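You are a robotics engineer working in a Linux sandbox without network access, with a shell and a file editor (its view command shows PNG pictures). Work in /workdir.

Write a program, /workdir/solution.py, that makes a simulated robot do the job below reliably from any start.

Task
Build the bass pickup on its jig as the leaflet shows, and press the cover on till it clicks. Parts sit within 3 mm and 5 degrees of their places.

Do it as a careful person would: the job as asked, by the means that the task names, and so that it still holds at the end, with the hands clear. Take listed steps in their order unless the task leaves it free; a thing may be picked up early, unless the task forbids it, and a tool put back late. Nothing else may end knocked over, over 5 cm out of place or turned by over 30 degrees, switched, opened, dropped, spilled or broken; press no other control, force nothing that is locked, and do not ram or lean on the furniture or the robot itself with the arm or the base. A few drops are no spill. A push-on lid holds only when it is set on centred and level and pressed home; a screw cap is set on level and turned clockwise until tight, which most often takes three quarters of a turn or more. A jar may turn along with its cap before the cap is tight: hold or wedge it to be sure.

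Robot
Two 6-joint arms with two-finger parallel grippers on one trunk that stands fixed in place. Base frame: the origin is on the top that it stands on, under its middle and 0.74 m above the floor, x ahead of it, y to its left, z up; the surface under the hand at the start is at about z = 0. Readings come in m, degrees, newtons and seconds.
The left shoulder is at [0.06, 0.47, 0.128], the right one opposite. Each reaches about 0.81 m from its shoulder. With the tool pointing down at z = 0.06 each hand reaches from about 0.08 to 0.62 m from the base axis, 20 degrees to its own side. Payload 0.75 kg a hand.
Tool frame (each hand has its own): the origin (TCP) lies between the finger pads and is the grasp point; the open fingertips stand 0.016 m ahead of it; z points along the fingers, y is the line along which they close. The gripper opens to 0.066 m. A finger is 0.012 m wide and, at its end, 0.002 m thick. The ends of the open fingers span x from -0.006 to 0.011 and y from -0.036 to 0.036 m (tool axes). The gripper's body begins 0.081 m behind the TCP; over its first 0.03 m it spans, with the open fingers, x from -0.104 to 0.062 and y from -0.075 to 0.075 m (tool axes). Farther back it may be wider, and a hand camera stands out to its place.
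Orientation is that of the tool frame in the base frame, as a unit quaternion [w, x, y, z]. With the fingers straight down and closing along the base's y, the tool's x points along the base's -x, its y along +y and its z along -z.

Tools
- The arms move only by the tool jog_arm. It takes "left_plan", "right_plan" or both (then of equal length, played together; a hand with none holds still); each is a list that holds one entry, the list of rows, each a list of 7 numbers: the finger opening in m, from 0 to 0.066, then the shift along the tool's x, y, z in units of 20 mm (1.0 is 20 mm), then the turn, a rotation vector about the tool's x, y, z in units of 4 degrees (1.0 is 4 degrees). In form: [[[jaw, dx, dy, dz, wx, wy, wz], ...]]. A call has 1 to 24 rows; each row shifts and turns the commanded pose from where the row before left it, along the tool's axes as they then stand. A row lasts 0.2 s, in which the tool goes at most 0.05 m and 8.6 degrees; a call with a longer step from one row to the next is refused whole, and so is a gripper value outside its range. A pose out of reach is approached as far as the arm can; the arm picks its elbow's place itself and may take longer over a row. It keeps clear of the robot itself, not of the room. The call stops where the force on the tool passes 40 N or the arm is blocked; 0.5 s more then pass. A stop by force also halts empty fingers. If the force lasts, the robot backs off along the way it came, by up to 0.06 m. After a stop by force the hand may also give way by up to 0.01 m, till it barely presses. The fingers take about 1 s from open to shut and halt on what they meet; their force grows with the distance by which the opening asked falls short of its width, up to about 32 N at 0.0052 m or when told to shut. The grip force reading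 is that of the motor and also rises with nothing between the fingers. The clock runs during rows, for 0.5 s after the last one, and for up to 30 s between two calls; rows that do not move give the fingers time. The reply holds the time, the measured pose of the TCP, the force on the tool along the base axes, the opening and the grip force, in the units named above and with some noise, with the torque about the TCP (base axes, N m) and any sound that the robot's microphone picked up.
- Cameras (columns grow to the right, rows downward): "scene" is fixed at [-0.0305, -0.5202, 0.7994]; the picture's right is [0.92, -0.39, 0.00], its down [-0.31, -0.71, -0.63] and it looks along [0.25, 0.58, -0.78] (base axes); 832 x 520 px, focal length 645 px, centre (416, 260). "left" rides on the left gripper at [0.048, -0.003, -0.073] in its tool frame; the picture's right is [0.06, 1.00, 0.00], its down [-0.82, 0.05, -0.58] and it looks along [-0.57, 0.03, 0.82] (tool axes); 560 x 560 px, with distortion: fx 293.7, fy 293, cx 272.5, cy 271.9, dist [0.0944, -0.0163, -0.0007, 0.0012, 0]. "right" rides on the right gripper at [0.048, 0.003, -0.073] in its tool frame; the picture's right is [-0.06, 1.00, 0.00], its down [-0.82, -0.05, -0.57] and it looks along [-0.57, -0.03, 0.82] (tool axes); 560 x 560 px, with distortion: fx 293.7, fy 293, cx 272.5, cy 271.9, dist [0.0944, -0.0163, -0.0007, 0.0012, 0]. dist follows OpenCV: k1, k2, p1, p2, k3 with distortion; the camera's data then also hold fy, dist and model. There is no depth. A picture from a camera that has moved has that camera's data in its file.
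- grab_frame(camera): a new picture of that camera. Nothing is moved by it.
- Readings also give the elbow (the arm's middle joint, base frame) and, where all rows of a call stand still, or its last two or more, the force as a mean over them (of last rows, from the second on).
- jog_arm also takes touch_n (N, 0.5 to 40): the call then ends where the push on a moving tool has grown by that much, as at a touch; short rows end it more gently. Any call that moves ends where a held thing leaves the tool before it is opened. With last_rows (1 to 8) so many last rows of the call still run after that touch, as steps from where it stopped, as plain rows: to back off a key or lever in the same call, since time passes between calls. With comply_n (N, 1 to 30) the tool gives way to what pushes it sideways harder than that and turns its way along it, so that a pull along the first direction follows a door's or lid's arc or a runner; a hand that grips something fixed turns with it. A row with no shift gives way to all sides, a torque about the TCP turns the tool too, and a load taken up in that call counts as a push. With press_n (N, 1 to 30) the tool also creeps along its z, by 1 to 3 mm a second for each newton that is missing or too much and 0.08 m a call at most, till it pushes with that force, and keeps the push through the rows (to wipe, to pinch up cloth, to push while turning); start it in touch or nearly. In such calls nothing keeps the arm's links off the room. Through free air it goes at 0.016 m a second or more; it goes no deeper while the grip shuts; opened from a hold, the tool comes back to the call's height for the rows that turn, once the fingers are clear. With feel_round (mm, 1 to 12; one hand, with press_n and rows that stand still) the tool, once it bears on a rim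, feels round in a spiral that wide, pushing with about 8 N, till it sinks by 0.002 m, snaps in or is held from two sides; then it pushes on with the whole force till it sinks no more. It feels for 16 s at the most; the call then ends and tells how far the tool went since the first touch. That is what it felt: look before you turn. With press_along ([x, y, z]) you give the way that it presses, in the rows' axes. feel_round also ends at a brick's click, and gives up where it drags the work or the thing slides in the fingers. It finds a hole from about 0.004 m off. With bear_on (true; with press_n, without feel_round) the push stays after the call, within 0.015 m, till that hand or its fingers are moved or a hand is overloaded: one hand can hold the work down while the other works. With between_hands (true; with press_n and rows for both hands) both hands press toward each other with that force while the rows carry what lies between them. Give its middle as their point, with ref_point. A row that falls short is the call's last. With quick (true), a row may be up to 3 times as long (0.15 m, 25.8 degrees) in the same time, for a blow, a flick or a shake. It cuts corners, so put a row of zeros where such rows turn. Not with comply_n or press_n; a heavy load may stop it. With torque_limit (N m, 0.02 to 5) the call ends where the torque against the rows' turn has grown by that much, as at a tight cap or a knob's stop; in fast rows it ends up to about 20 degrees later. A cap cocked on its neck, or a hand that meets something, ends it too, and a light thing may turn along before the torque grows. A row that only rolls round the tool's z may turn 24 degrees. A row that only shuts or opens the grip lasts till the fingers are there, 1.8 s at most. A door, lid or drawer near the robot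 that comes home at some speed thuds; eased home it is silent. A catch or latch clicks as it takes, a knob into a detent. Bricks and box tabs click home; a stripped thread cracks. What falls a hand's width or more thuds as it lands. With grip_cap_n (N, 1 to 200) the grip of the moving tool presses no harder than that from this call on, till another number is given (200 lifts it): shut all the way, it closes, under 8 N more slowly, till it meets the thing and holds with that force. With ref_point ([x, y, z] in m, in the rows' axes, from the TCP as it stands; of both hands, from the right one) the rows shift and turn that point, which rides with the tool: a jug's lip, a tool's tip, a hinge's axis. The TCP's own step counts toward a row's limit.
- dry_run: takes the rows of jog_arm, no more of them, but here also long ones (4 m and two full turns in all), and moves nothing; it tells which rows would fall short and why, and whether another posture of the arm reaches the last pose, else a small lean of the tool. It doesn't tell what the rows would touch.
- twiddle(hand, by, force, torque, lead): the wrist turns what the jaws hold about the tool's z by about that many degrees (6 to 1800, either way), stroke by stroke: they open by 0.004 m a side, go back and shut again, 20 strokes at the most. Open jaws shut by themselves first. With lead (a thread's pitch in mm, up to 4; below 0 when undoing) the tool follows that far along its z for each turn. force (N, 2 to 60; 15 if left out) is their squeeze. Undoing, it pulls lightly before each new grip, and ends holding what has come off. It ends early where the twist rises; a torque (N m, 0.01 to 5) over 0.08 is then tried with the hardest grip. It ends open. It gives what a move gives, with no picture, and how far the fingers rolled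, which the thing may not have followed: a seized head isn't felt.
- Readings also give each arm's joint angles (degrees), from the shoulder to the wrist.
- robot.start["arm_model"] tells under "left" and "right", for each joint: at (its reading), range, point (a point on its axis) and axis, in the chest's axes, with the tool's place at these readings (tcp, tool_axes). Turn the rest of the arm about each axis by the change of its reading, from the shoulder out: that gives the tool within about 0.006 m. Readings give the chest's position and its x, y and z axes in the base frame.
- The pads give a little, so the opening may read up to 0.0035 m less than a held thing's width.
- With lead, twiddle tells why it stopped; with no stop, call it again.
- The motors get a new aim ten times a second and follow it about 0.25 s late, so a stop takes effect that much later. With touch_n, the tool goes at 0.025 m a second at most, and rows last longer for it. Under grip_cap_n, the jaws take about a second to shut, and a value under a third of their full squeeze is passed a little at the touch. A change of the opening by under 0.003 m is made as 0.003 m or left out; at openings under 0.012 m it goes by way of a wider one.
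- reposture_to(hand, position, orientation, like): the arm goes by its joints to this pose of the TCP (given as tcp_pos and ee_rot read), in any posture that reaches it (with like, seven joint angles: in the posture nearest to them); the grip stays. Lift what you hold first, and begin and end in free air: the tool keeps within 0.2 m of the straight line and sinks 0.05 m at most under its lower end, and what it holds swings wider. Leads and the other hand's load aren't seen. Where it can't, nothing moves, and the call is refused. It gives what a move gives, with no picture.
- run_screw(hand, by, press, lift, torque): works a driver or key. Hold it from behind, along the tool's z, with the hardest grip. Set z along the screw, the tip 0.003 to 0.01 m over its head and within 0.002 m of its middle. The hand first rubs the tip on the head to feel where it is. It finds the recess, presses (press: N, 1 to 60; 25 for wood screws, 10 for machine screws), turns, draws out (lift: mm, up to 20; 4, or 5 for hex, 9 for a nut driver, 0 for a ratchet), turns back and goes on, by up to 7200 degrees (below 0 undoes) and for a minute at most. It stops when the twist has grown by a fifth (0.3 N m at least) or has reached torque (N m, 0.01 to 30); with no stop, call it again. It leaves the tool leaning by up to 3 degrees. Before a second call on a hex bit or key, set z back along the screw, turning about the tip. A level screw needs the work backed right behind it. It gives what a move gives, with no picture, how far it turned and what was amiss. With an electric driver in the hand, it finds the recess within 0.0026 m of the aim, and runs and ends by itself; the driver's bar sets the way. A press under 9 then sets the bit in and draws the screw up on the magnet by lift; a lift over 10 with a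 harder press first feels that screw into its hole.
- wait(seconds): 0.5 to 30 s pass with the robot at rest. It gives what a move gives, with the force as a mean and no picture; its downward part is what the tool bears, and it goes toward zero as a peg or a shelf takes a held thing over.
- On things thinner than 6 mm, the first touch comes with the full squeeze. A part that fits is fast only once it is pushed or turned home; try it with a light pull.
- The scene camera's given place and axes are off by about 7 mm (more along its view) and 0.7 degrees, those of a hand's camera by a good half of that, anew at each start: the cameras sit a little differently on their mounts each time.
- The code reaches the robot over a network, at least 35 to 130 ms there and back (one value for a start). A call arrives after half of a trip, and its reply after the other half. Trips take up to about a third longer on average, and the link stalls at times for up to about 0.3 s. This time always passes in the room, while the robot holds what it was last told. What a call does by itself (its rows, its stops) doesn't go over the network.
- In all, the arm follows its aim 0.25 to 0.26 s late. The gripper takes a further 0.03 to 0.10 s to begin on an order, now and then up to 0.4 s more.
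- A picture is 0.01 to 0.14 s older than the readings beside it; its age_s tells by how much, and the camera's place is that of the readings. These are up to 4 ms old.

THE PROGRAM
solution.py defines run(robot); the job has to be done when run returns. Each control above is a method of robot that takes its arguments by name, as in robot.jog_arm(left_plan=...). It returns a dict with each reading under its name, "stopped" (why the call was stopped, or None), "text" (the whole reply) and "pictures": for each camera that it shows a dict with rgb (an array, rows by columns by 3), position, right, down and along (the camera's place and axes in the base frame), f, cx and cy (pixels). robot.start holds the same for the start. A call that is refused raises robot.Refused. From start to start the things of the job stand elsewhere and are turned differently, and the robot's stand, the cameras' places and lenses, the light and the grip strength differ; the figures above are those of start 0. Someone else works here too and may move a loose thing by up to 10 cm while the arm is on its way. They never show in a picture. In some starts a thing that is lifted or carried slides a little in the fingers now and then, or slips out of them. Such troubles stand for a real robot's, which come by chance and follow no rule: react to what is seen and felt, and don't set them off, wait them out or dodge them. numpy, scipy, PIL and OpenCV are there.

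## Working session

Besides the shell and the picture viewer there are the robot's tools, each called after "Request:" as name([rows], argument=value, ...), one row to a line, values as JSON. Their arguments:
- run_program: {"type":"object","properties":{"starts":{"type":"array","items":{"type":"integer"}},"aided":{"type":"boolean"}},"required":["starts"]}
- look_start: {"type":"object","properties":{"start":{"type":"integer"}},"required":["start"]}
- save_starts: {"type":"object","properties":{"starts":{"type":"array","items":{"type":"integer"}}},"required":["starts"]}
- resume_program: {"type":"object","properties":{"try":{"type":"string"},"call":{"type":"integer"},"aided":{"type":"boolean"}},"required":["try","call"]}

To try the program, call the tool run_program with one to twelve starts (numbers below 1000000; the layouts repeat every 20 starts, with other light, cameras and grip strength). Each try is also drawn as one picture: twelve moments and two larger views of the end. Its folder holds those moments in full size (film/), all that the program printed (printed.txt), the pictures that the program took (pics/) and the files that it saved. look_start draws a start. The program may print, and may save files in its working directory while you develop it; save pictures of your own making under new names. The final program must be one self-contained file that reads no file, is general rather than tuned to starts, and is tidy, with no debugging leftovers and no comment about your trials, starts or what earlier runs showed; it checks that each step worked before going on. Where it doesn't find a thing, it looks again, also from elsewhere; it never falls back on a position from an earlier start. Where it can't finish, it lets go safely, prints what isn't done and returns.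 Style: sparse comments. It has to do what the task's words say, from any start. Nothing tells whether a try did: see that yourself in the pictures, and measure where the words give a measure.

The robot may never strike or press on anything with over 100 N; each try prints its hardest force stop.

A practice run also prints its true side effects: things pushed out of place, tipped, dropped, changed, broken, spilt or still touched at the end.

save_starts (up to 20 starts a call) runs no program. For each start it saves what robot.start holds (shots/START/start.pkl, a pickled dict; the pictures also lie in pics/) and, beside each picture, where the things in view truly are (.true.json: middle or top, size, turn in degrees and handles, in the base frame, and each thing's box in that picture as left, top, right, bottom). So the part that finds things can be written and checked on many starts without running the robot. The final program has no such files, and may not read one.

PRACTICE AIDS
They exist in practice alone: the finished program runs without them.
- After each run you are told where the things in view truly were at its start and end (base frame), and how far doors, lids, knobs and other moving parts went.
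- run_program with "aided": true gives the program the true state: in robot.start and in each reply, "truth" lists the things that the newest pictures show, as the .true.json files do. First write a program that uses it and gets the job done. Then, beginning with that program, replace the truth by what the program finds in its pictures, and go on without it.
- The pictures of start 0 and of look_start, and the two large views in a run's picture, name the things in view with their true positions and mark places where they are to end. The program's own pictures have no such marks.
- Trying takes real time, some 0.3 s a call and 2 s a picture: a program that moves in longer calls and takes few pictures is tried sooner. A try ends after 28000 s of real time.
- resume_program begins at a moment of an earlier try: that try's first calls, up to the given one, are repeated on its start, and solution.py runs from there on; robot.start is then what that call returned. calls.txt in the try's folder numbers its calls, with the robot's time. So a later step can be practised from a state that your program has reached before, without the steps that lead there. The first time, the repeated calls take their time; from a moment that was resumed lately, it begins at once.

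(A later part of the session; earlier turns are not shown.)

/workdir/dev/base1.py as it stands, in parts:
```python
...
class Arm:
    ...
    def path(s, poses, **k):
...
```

View /tmp/ends.png

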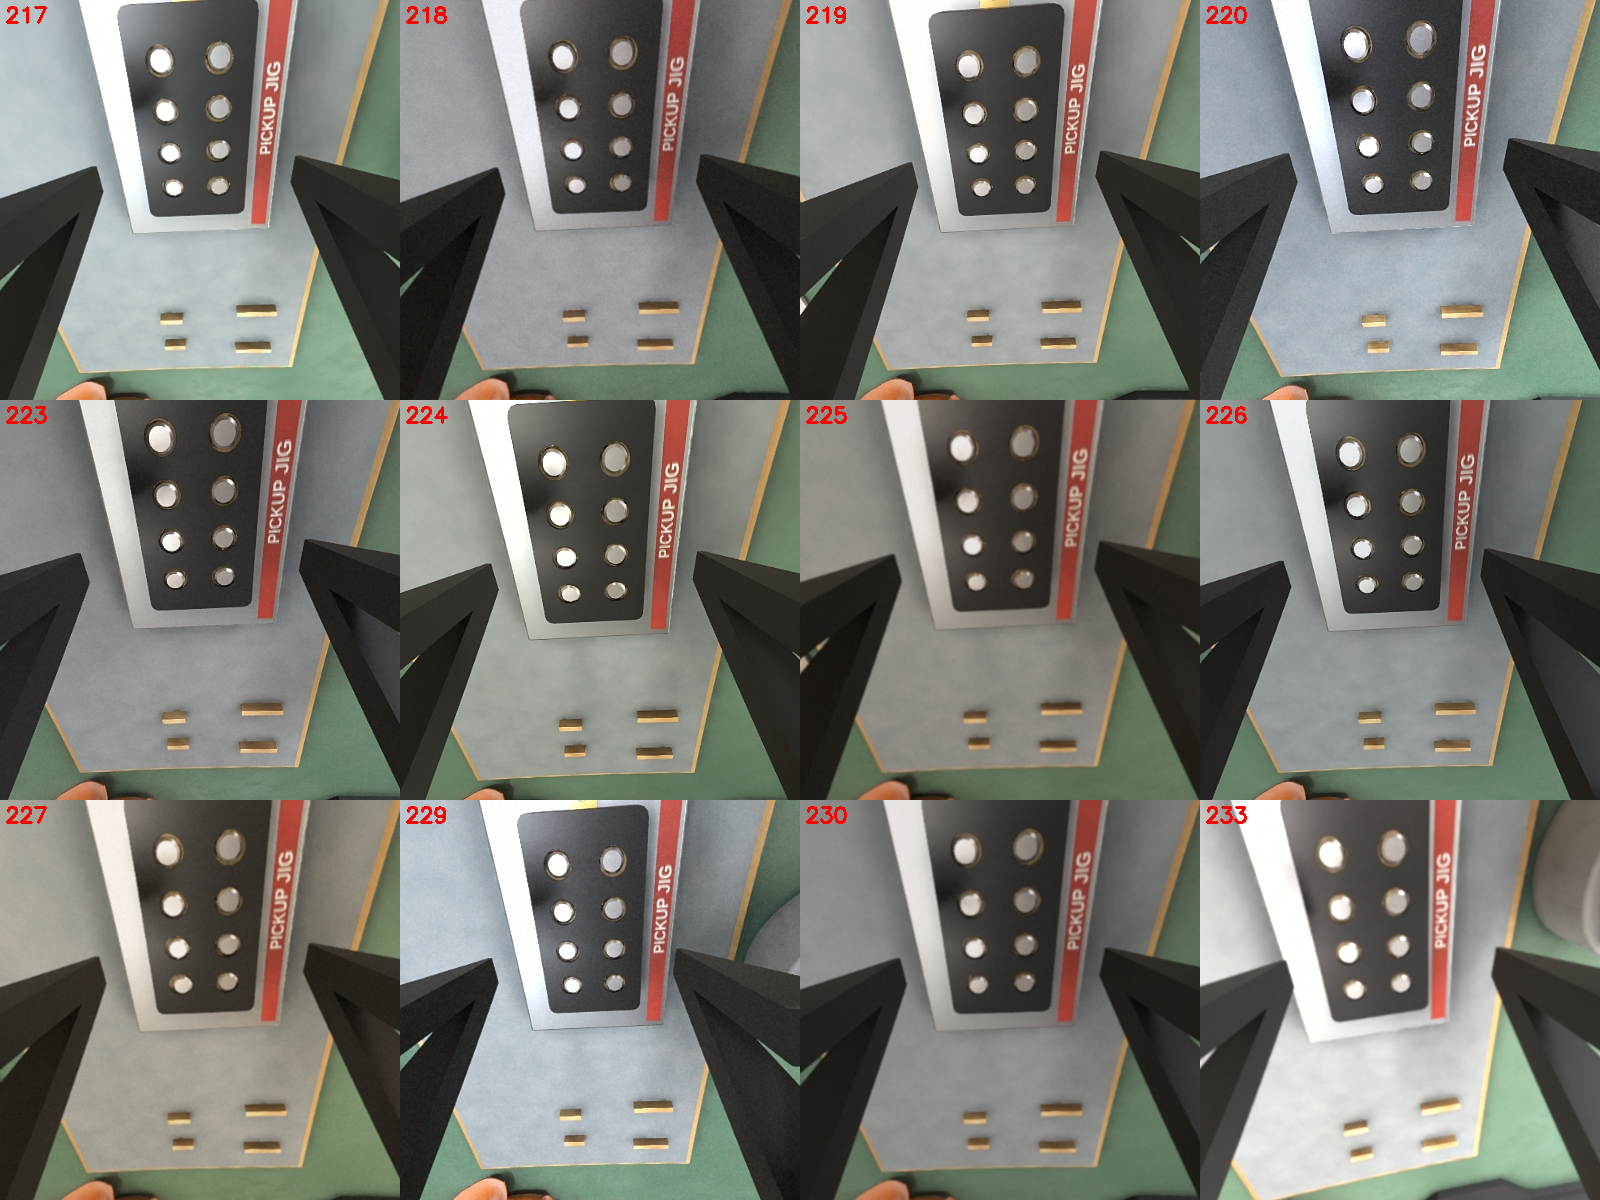

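View /tmp/ba.png

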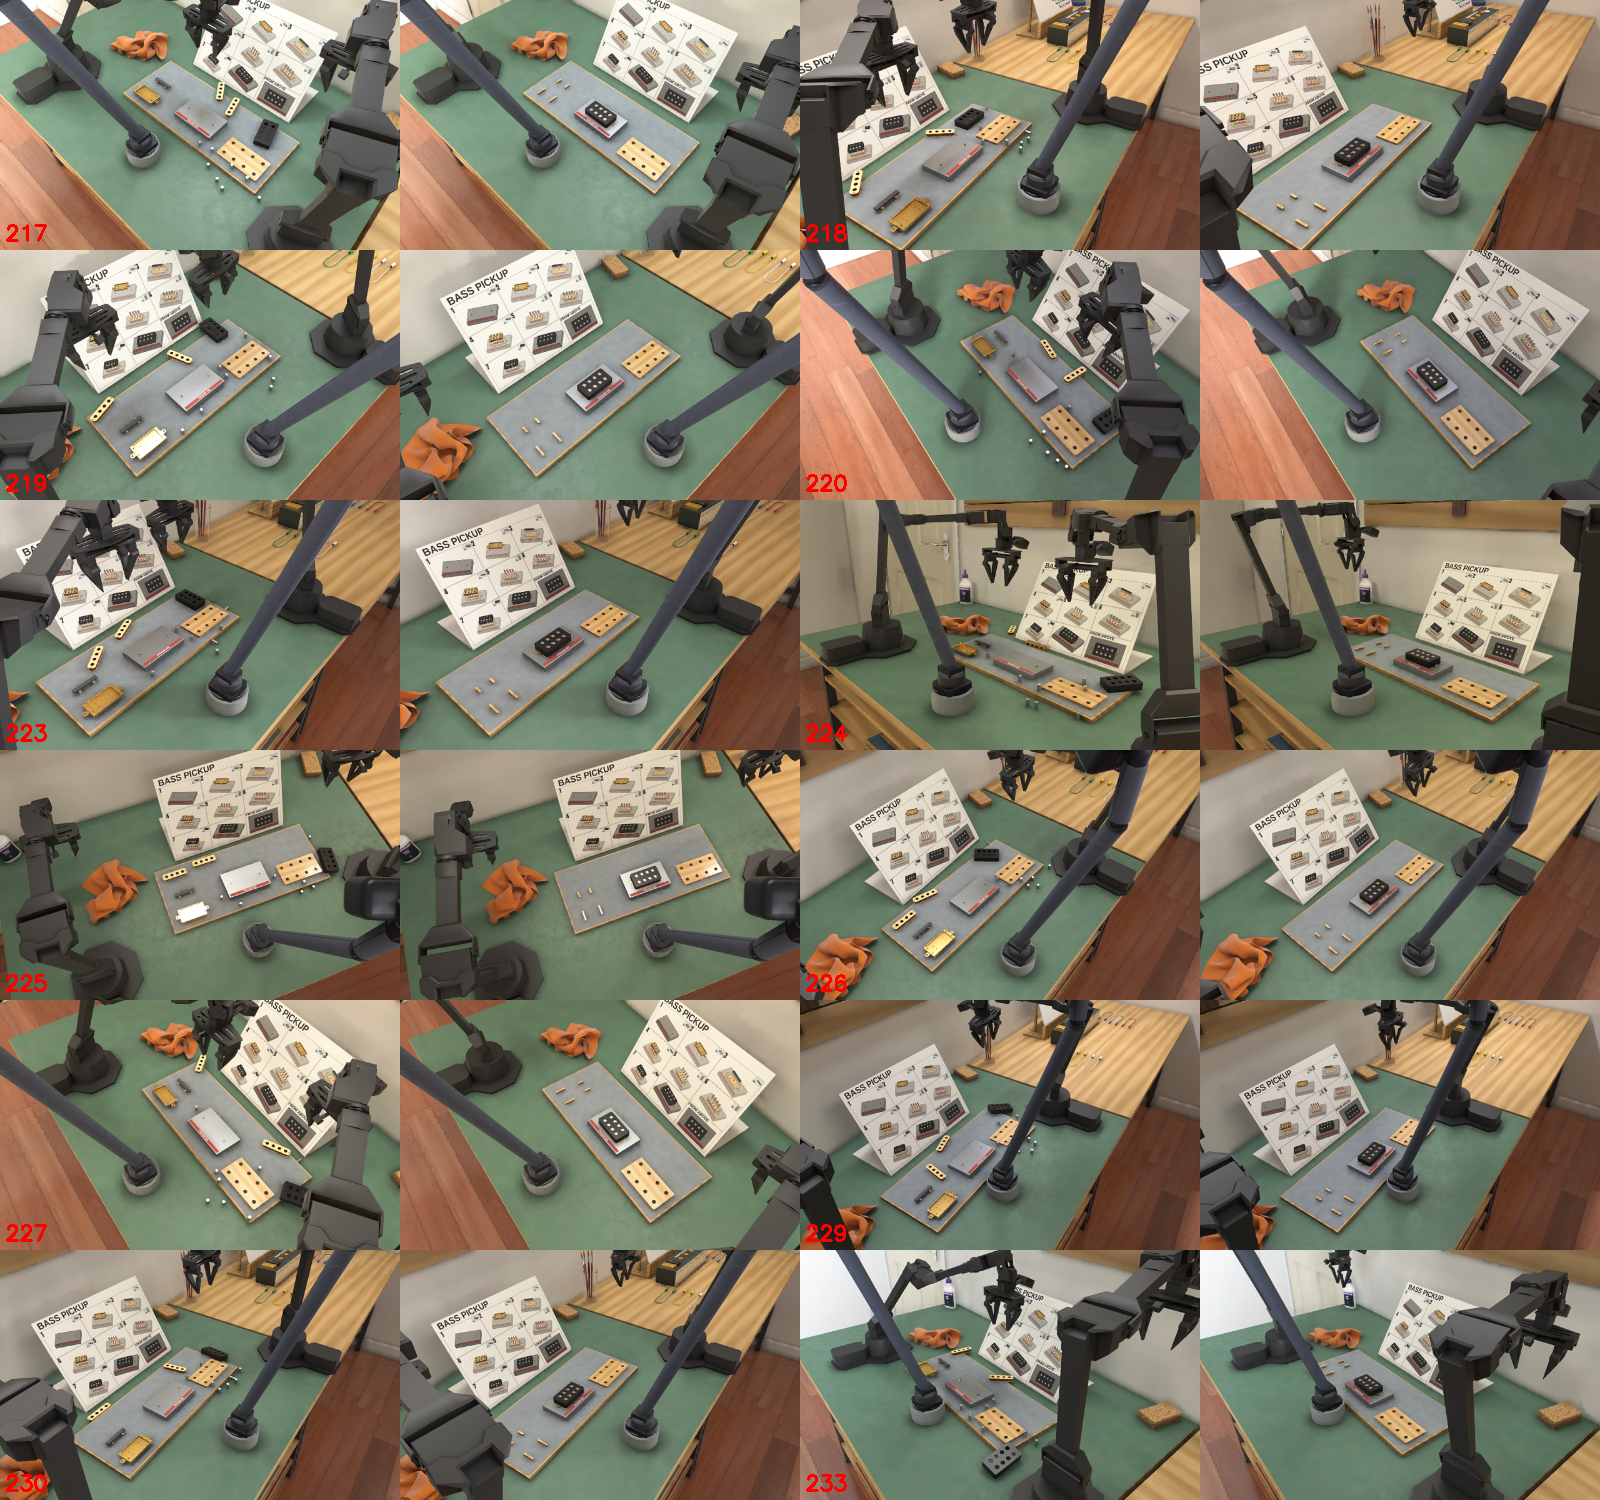

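```bash
cd /workdir && cat > /tmp/seq.py <<'E'
import glob, cv2, numpy as np, sys, os
s=sys.argv[1]
P=sorted(glob.glob(f'runs/046_start{s}/pics/*.png'))
lo,hi=(int(sys.argv[2]),int(sys.argv[3])) if len(sys.argv)>2 else (0,len(P))
P=P[lo:hi]
W=150
tiles=[]
for p in P:
    t=cv2.resize(cv2.imread(p),(W,W),interpolation=cv2.INTER_AREA)
    cv2.putText(t,os.path.basename(p)[:5],(3,13),0,0.45,(0,0,255),1)
    tiles.append(t)
n=13
while len(tiles)%n: tiles.append(np.zeros((W,W,3),np.uint8))
cv2.imwrite(f'/tmp/seq{s}.png',np.vstack([np.hstack(tiles[i:i+n]) for i in range(0,len(tiles),n)]))
E
for s in 233 230 224; do python3 /tmp/seq.py $s; done; for s in 217 218 219 220 223 224 225 226 227 229 230 233; do echo "$s $(tail -1 runs/046_start$s/calls.txt) reposture=$(grep -c reposture runs/046_start$s/calls.txt)"; done
```

```text
217 366 540.6 s jog_arm reposture=3
218 436 634.3 s jog_arm reposture=3
219 422 572.7 s jog_arm reposture=4
220 388 531.4 s jog_arm reposture=3
223 468 648.1 s jog_arm reposture=3
224 479 718.4 s jog_arm reposture=3
225 456 623.4 s jog_arm reposture=4
226 462 658.9 s jog_arm reposture=4
227 475 668.1 s jog_arm reposture=3
229 443 622.2 s jog_arm reposture=3
230 518 789.5 s jog_arm reposture=3
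233 511 823.6 s jog_arm reposture=3
```

View /tmp/seq233.png

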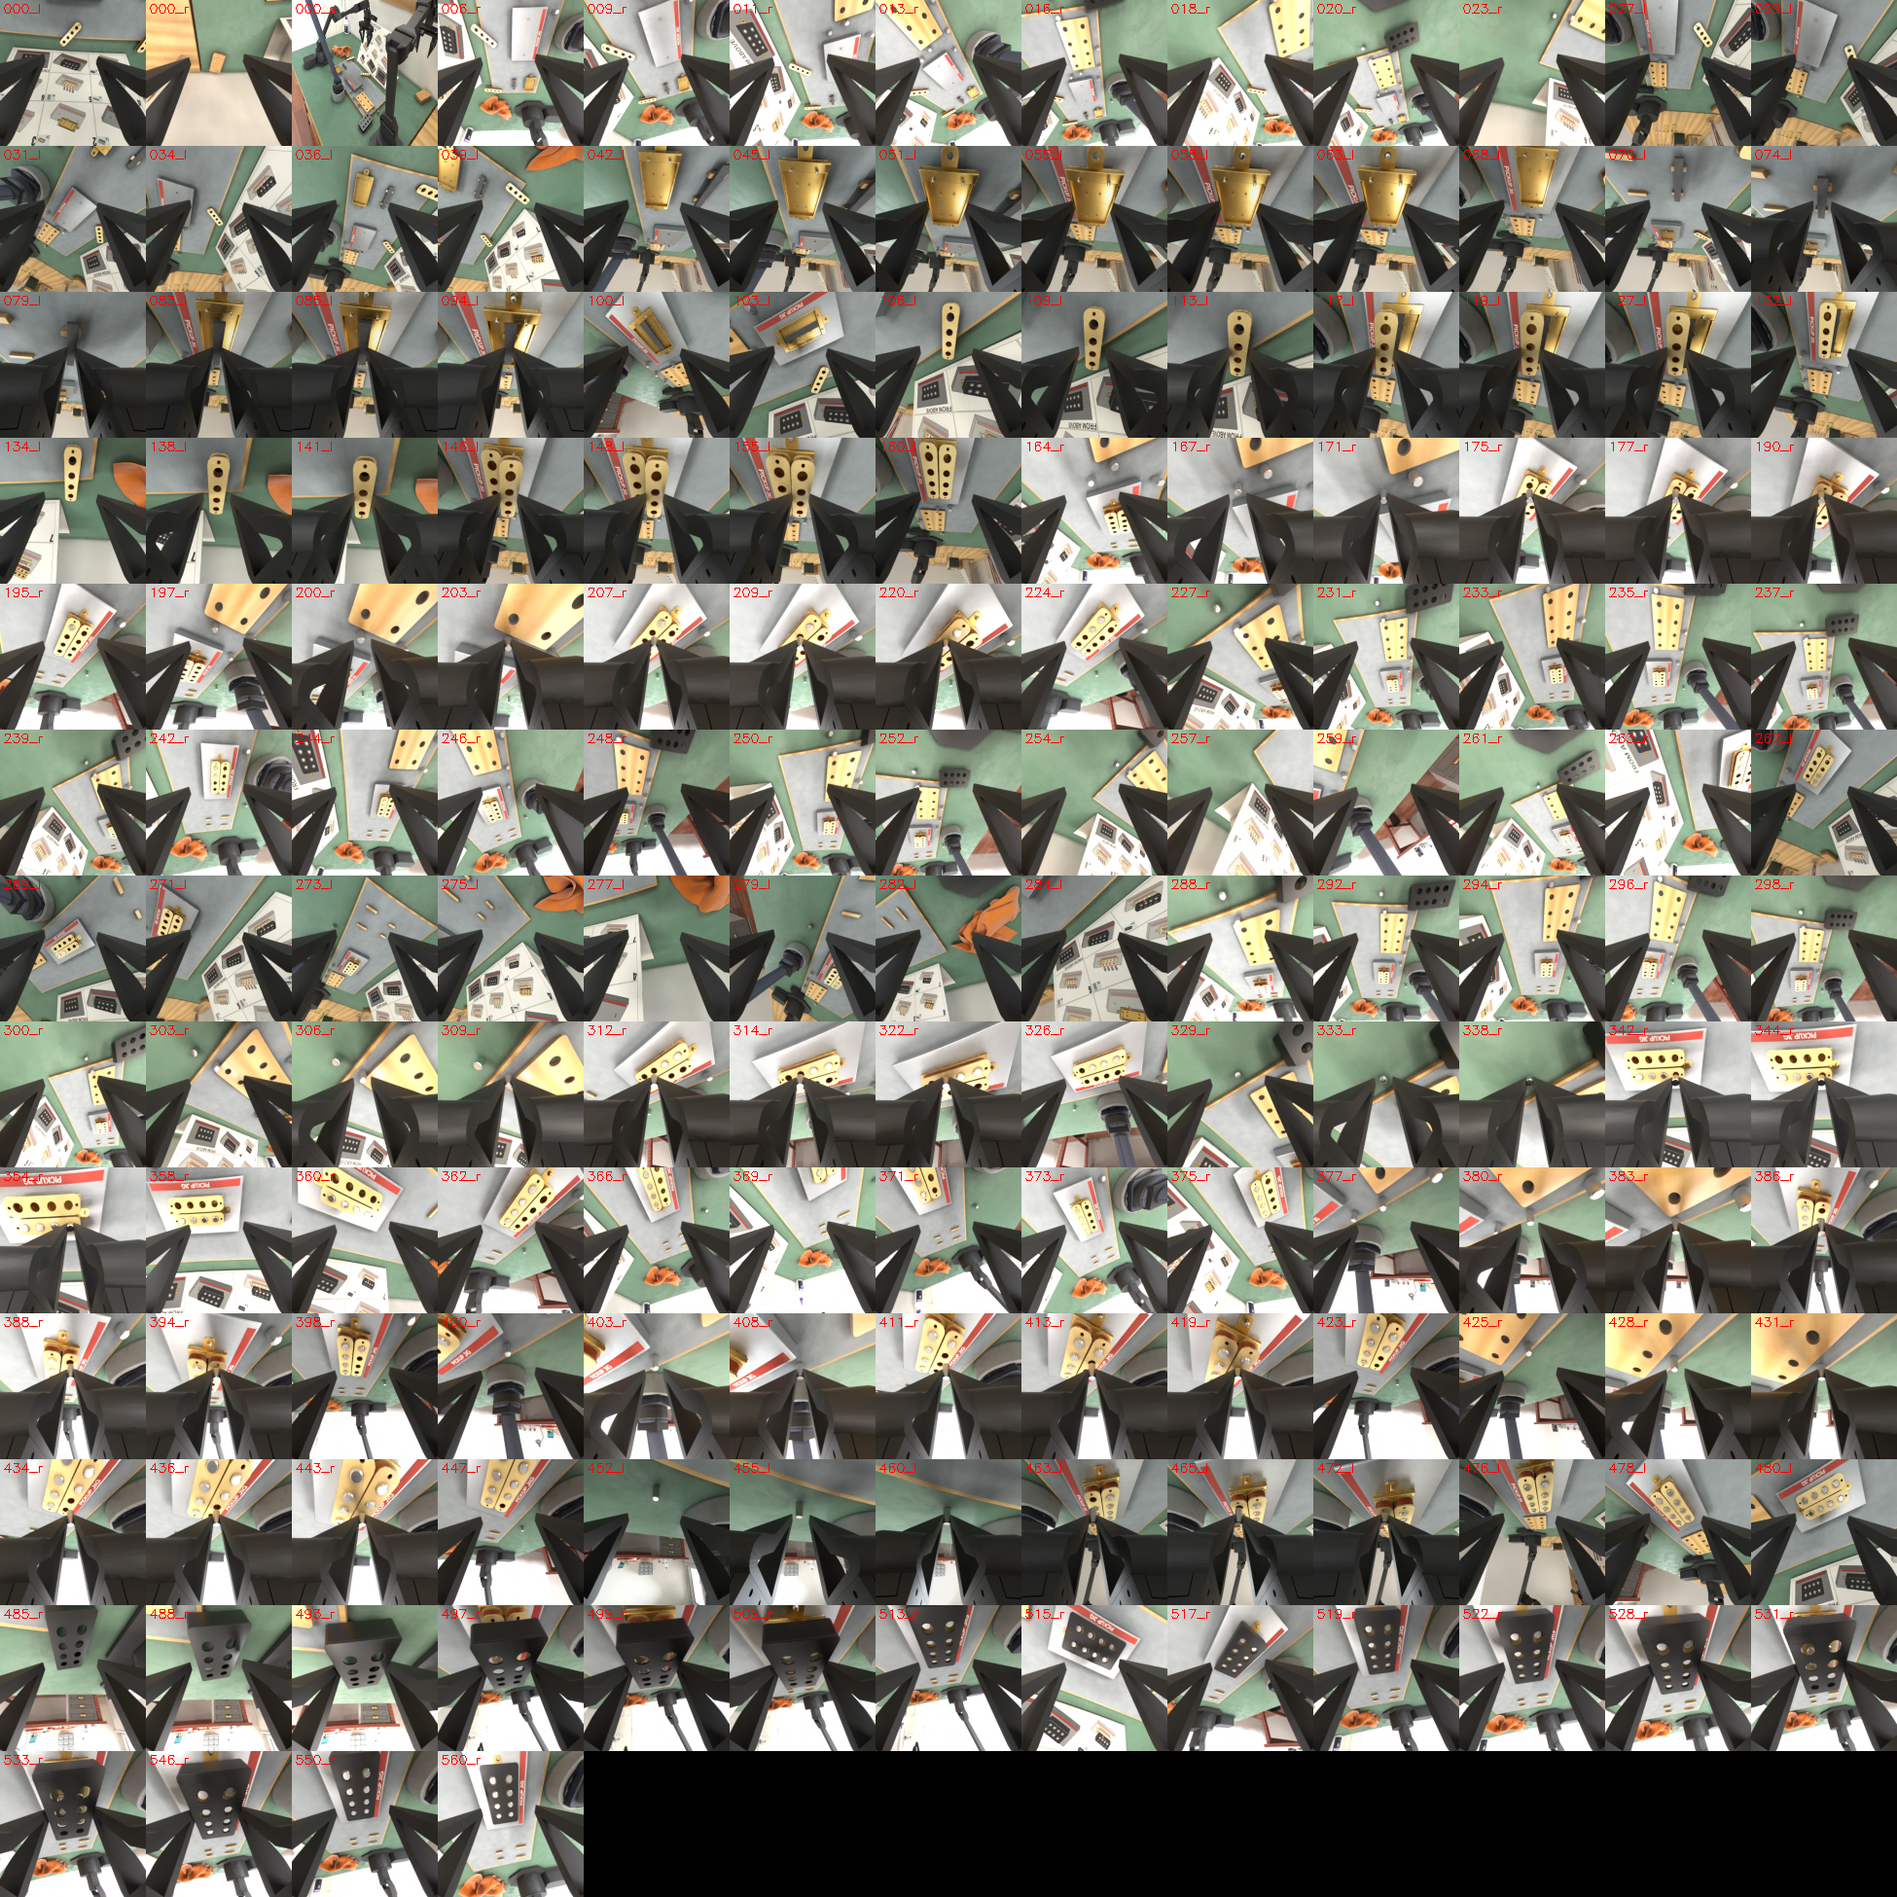

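View /tmp/seq230.png

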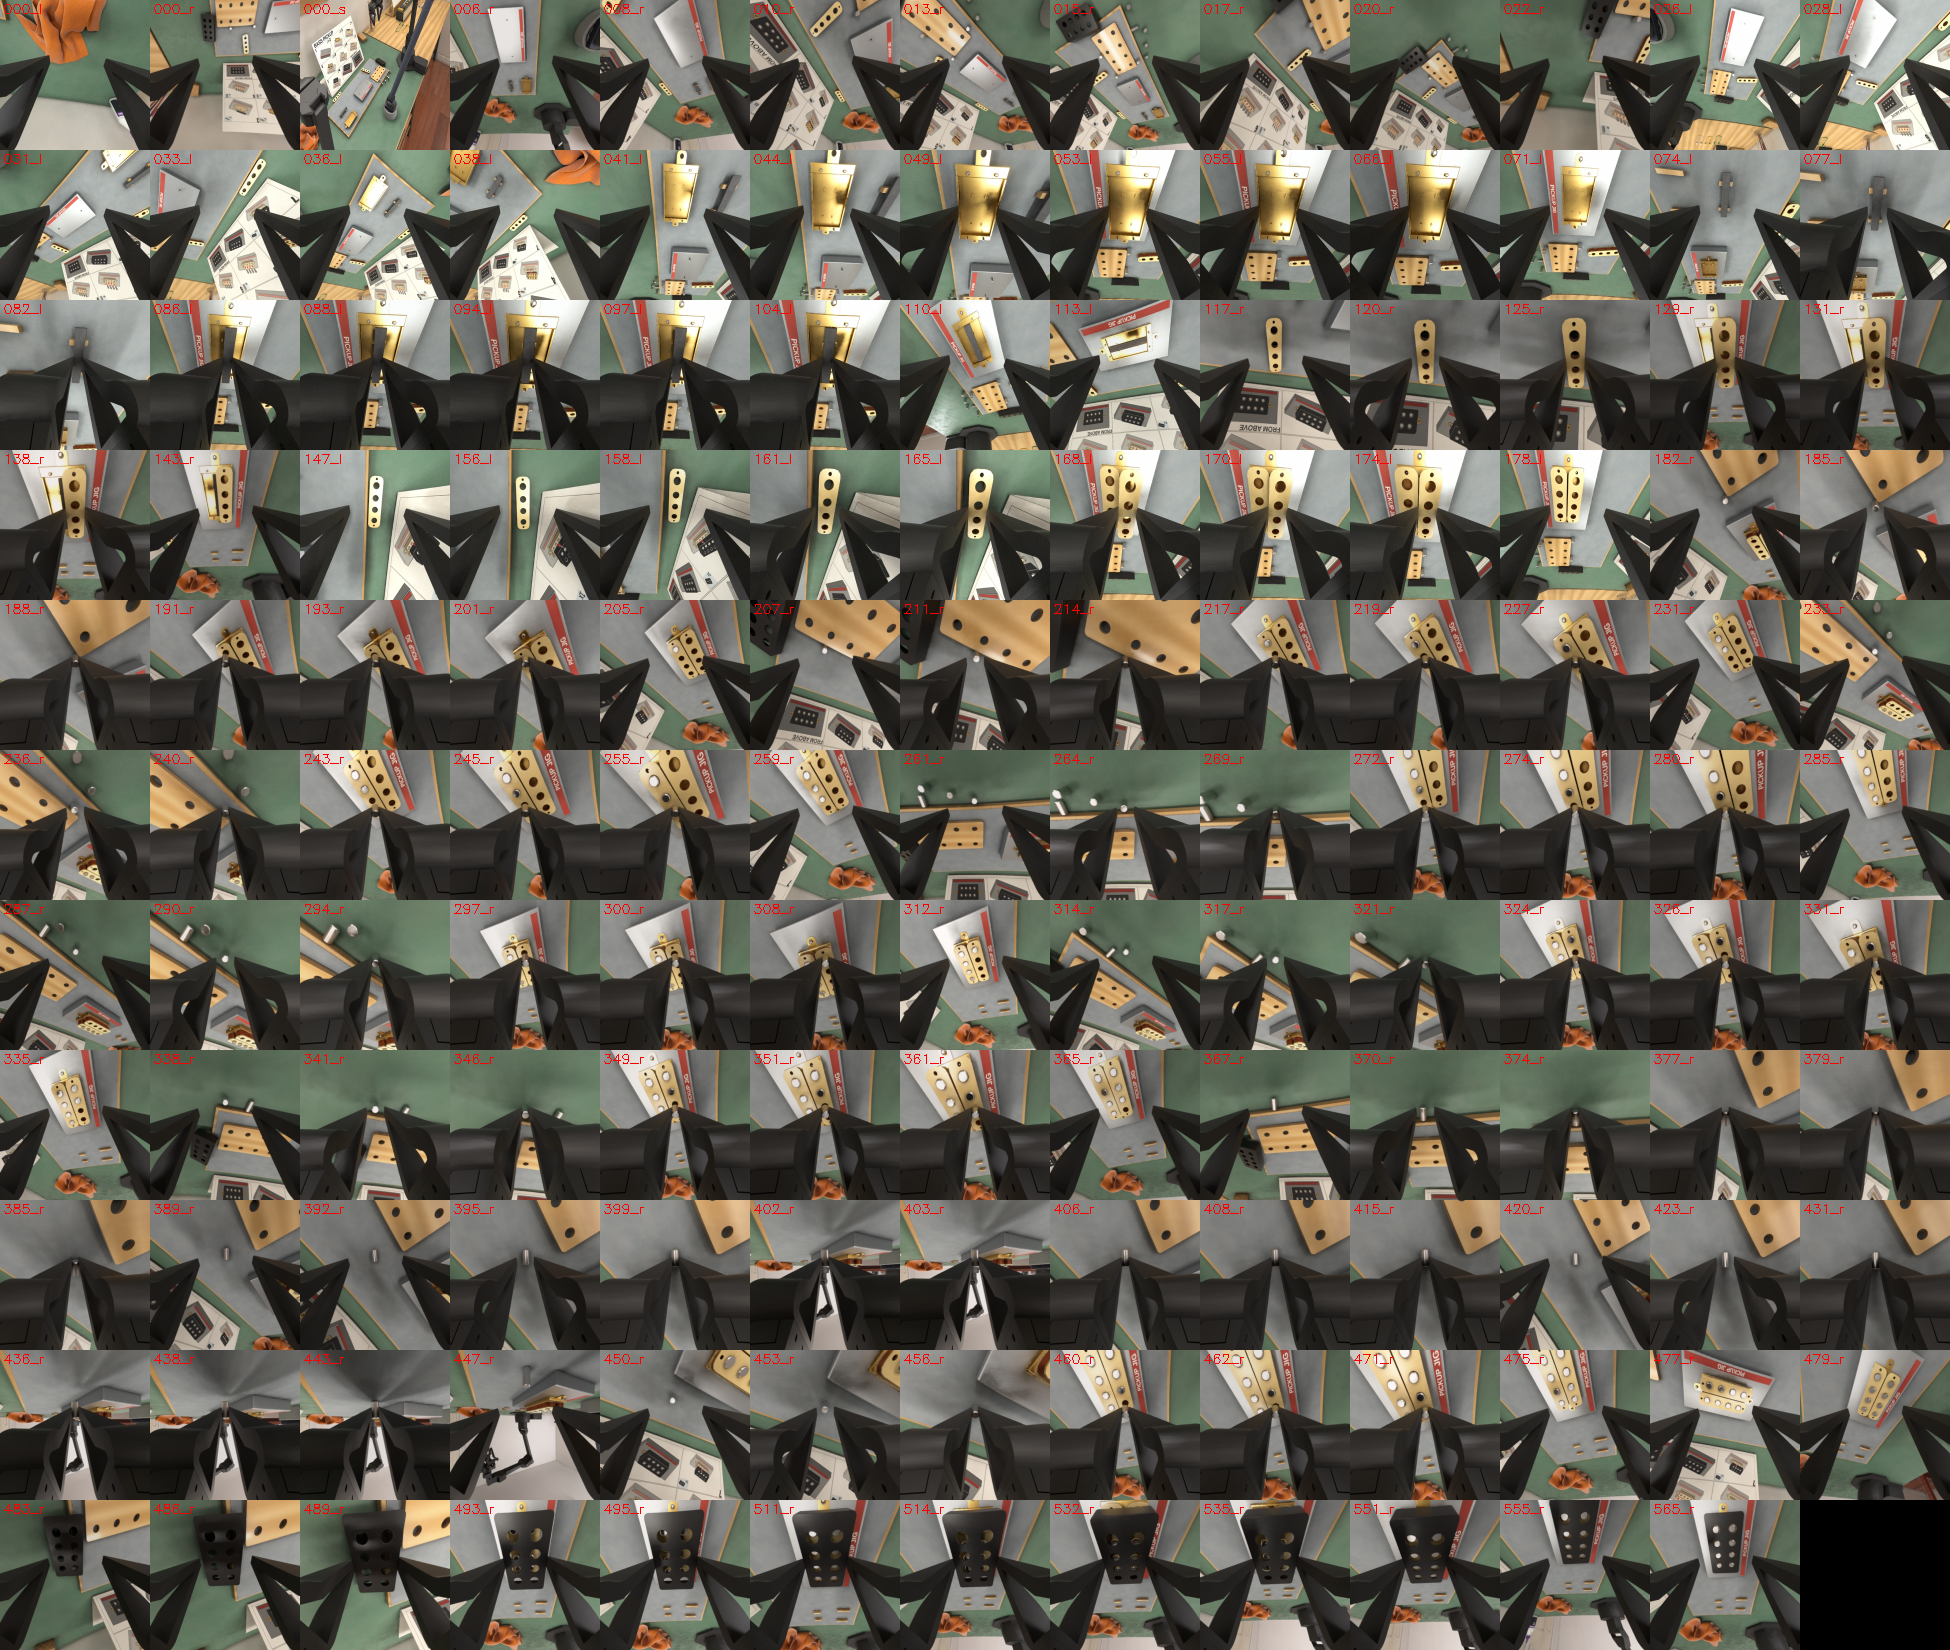

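View /tmp/seq224.png

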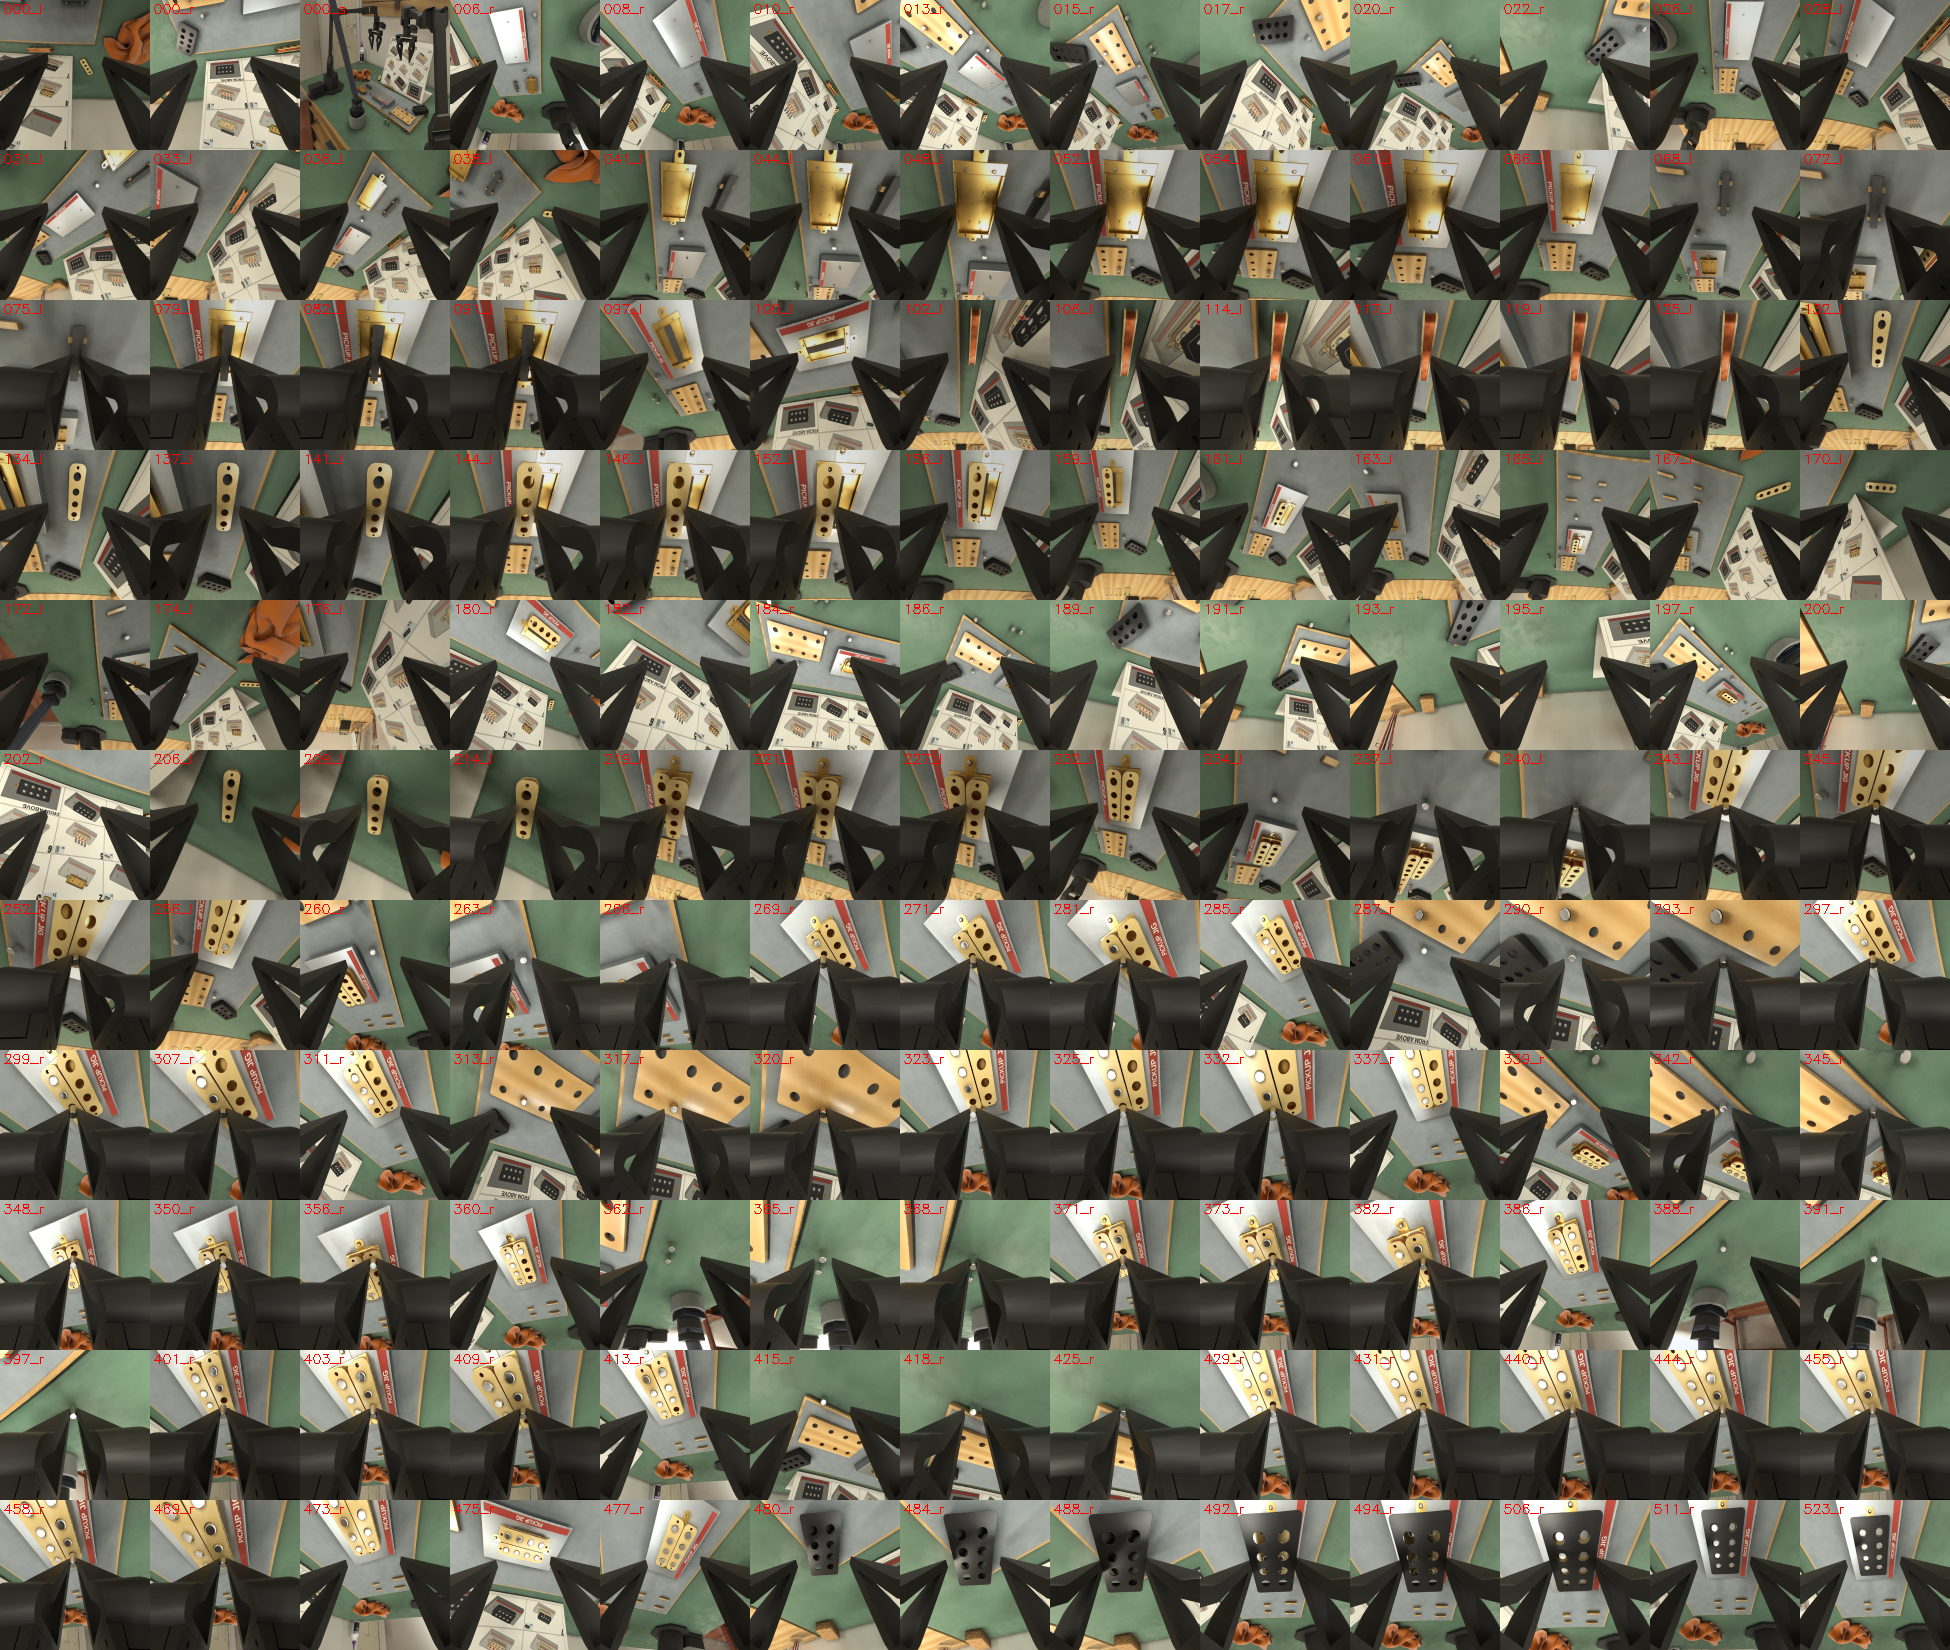

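```bash
cd /workdir && sed -i 's/^W=150/W=130/' /tmp/seq.py && for s in 217 218 219 220 223 225 226 227 229; do python3 /tmp/seq.py $s; done
```

```text
(no output)
```

View /tmp/seq218.png

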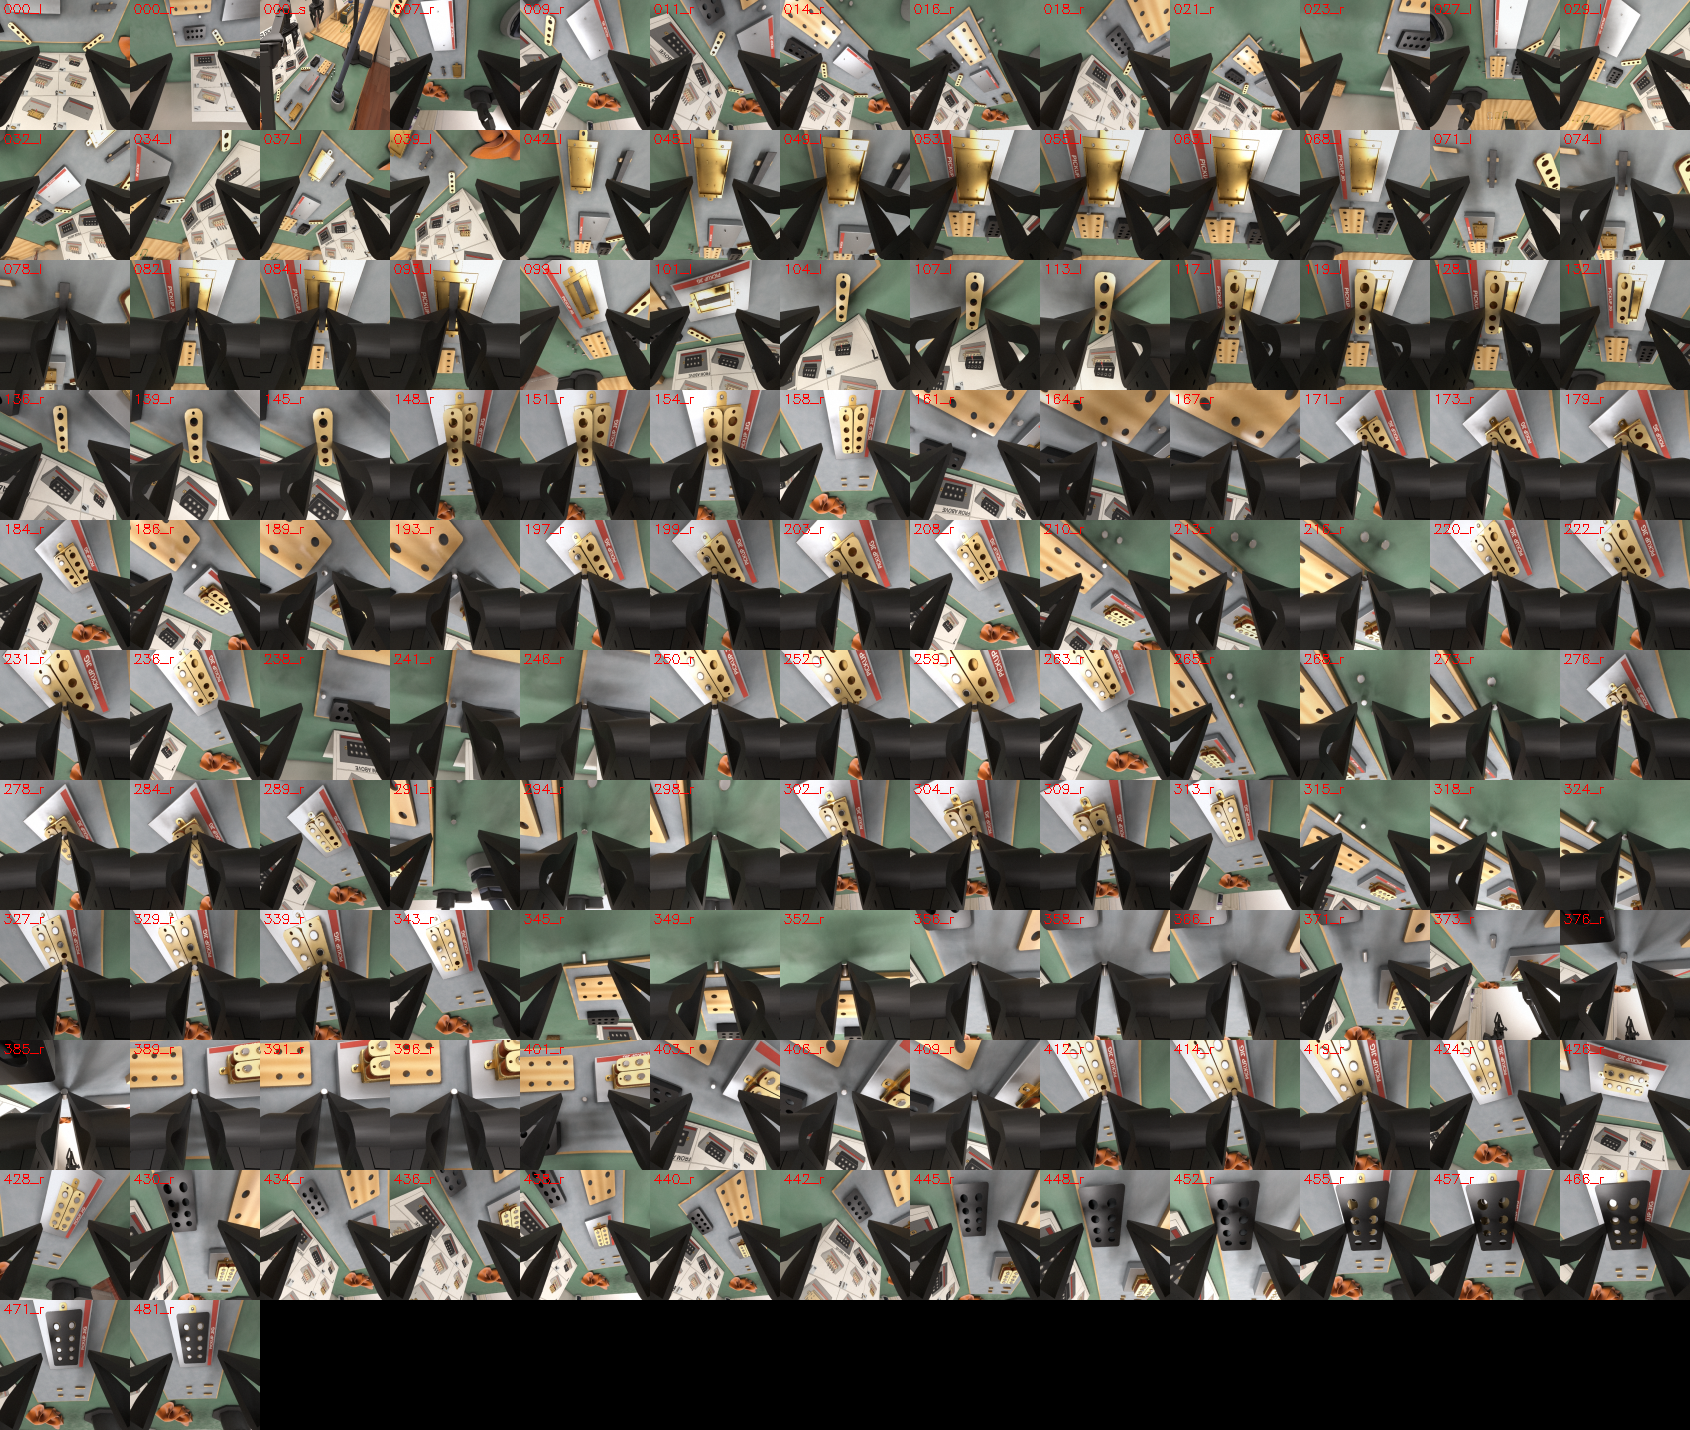

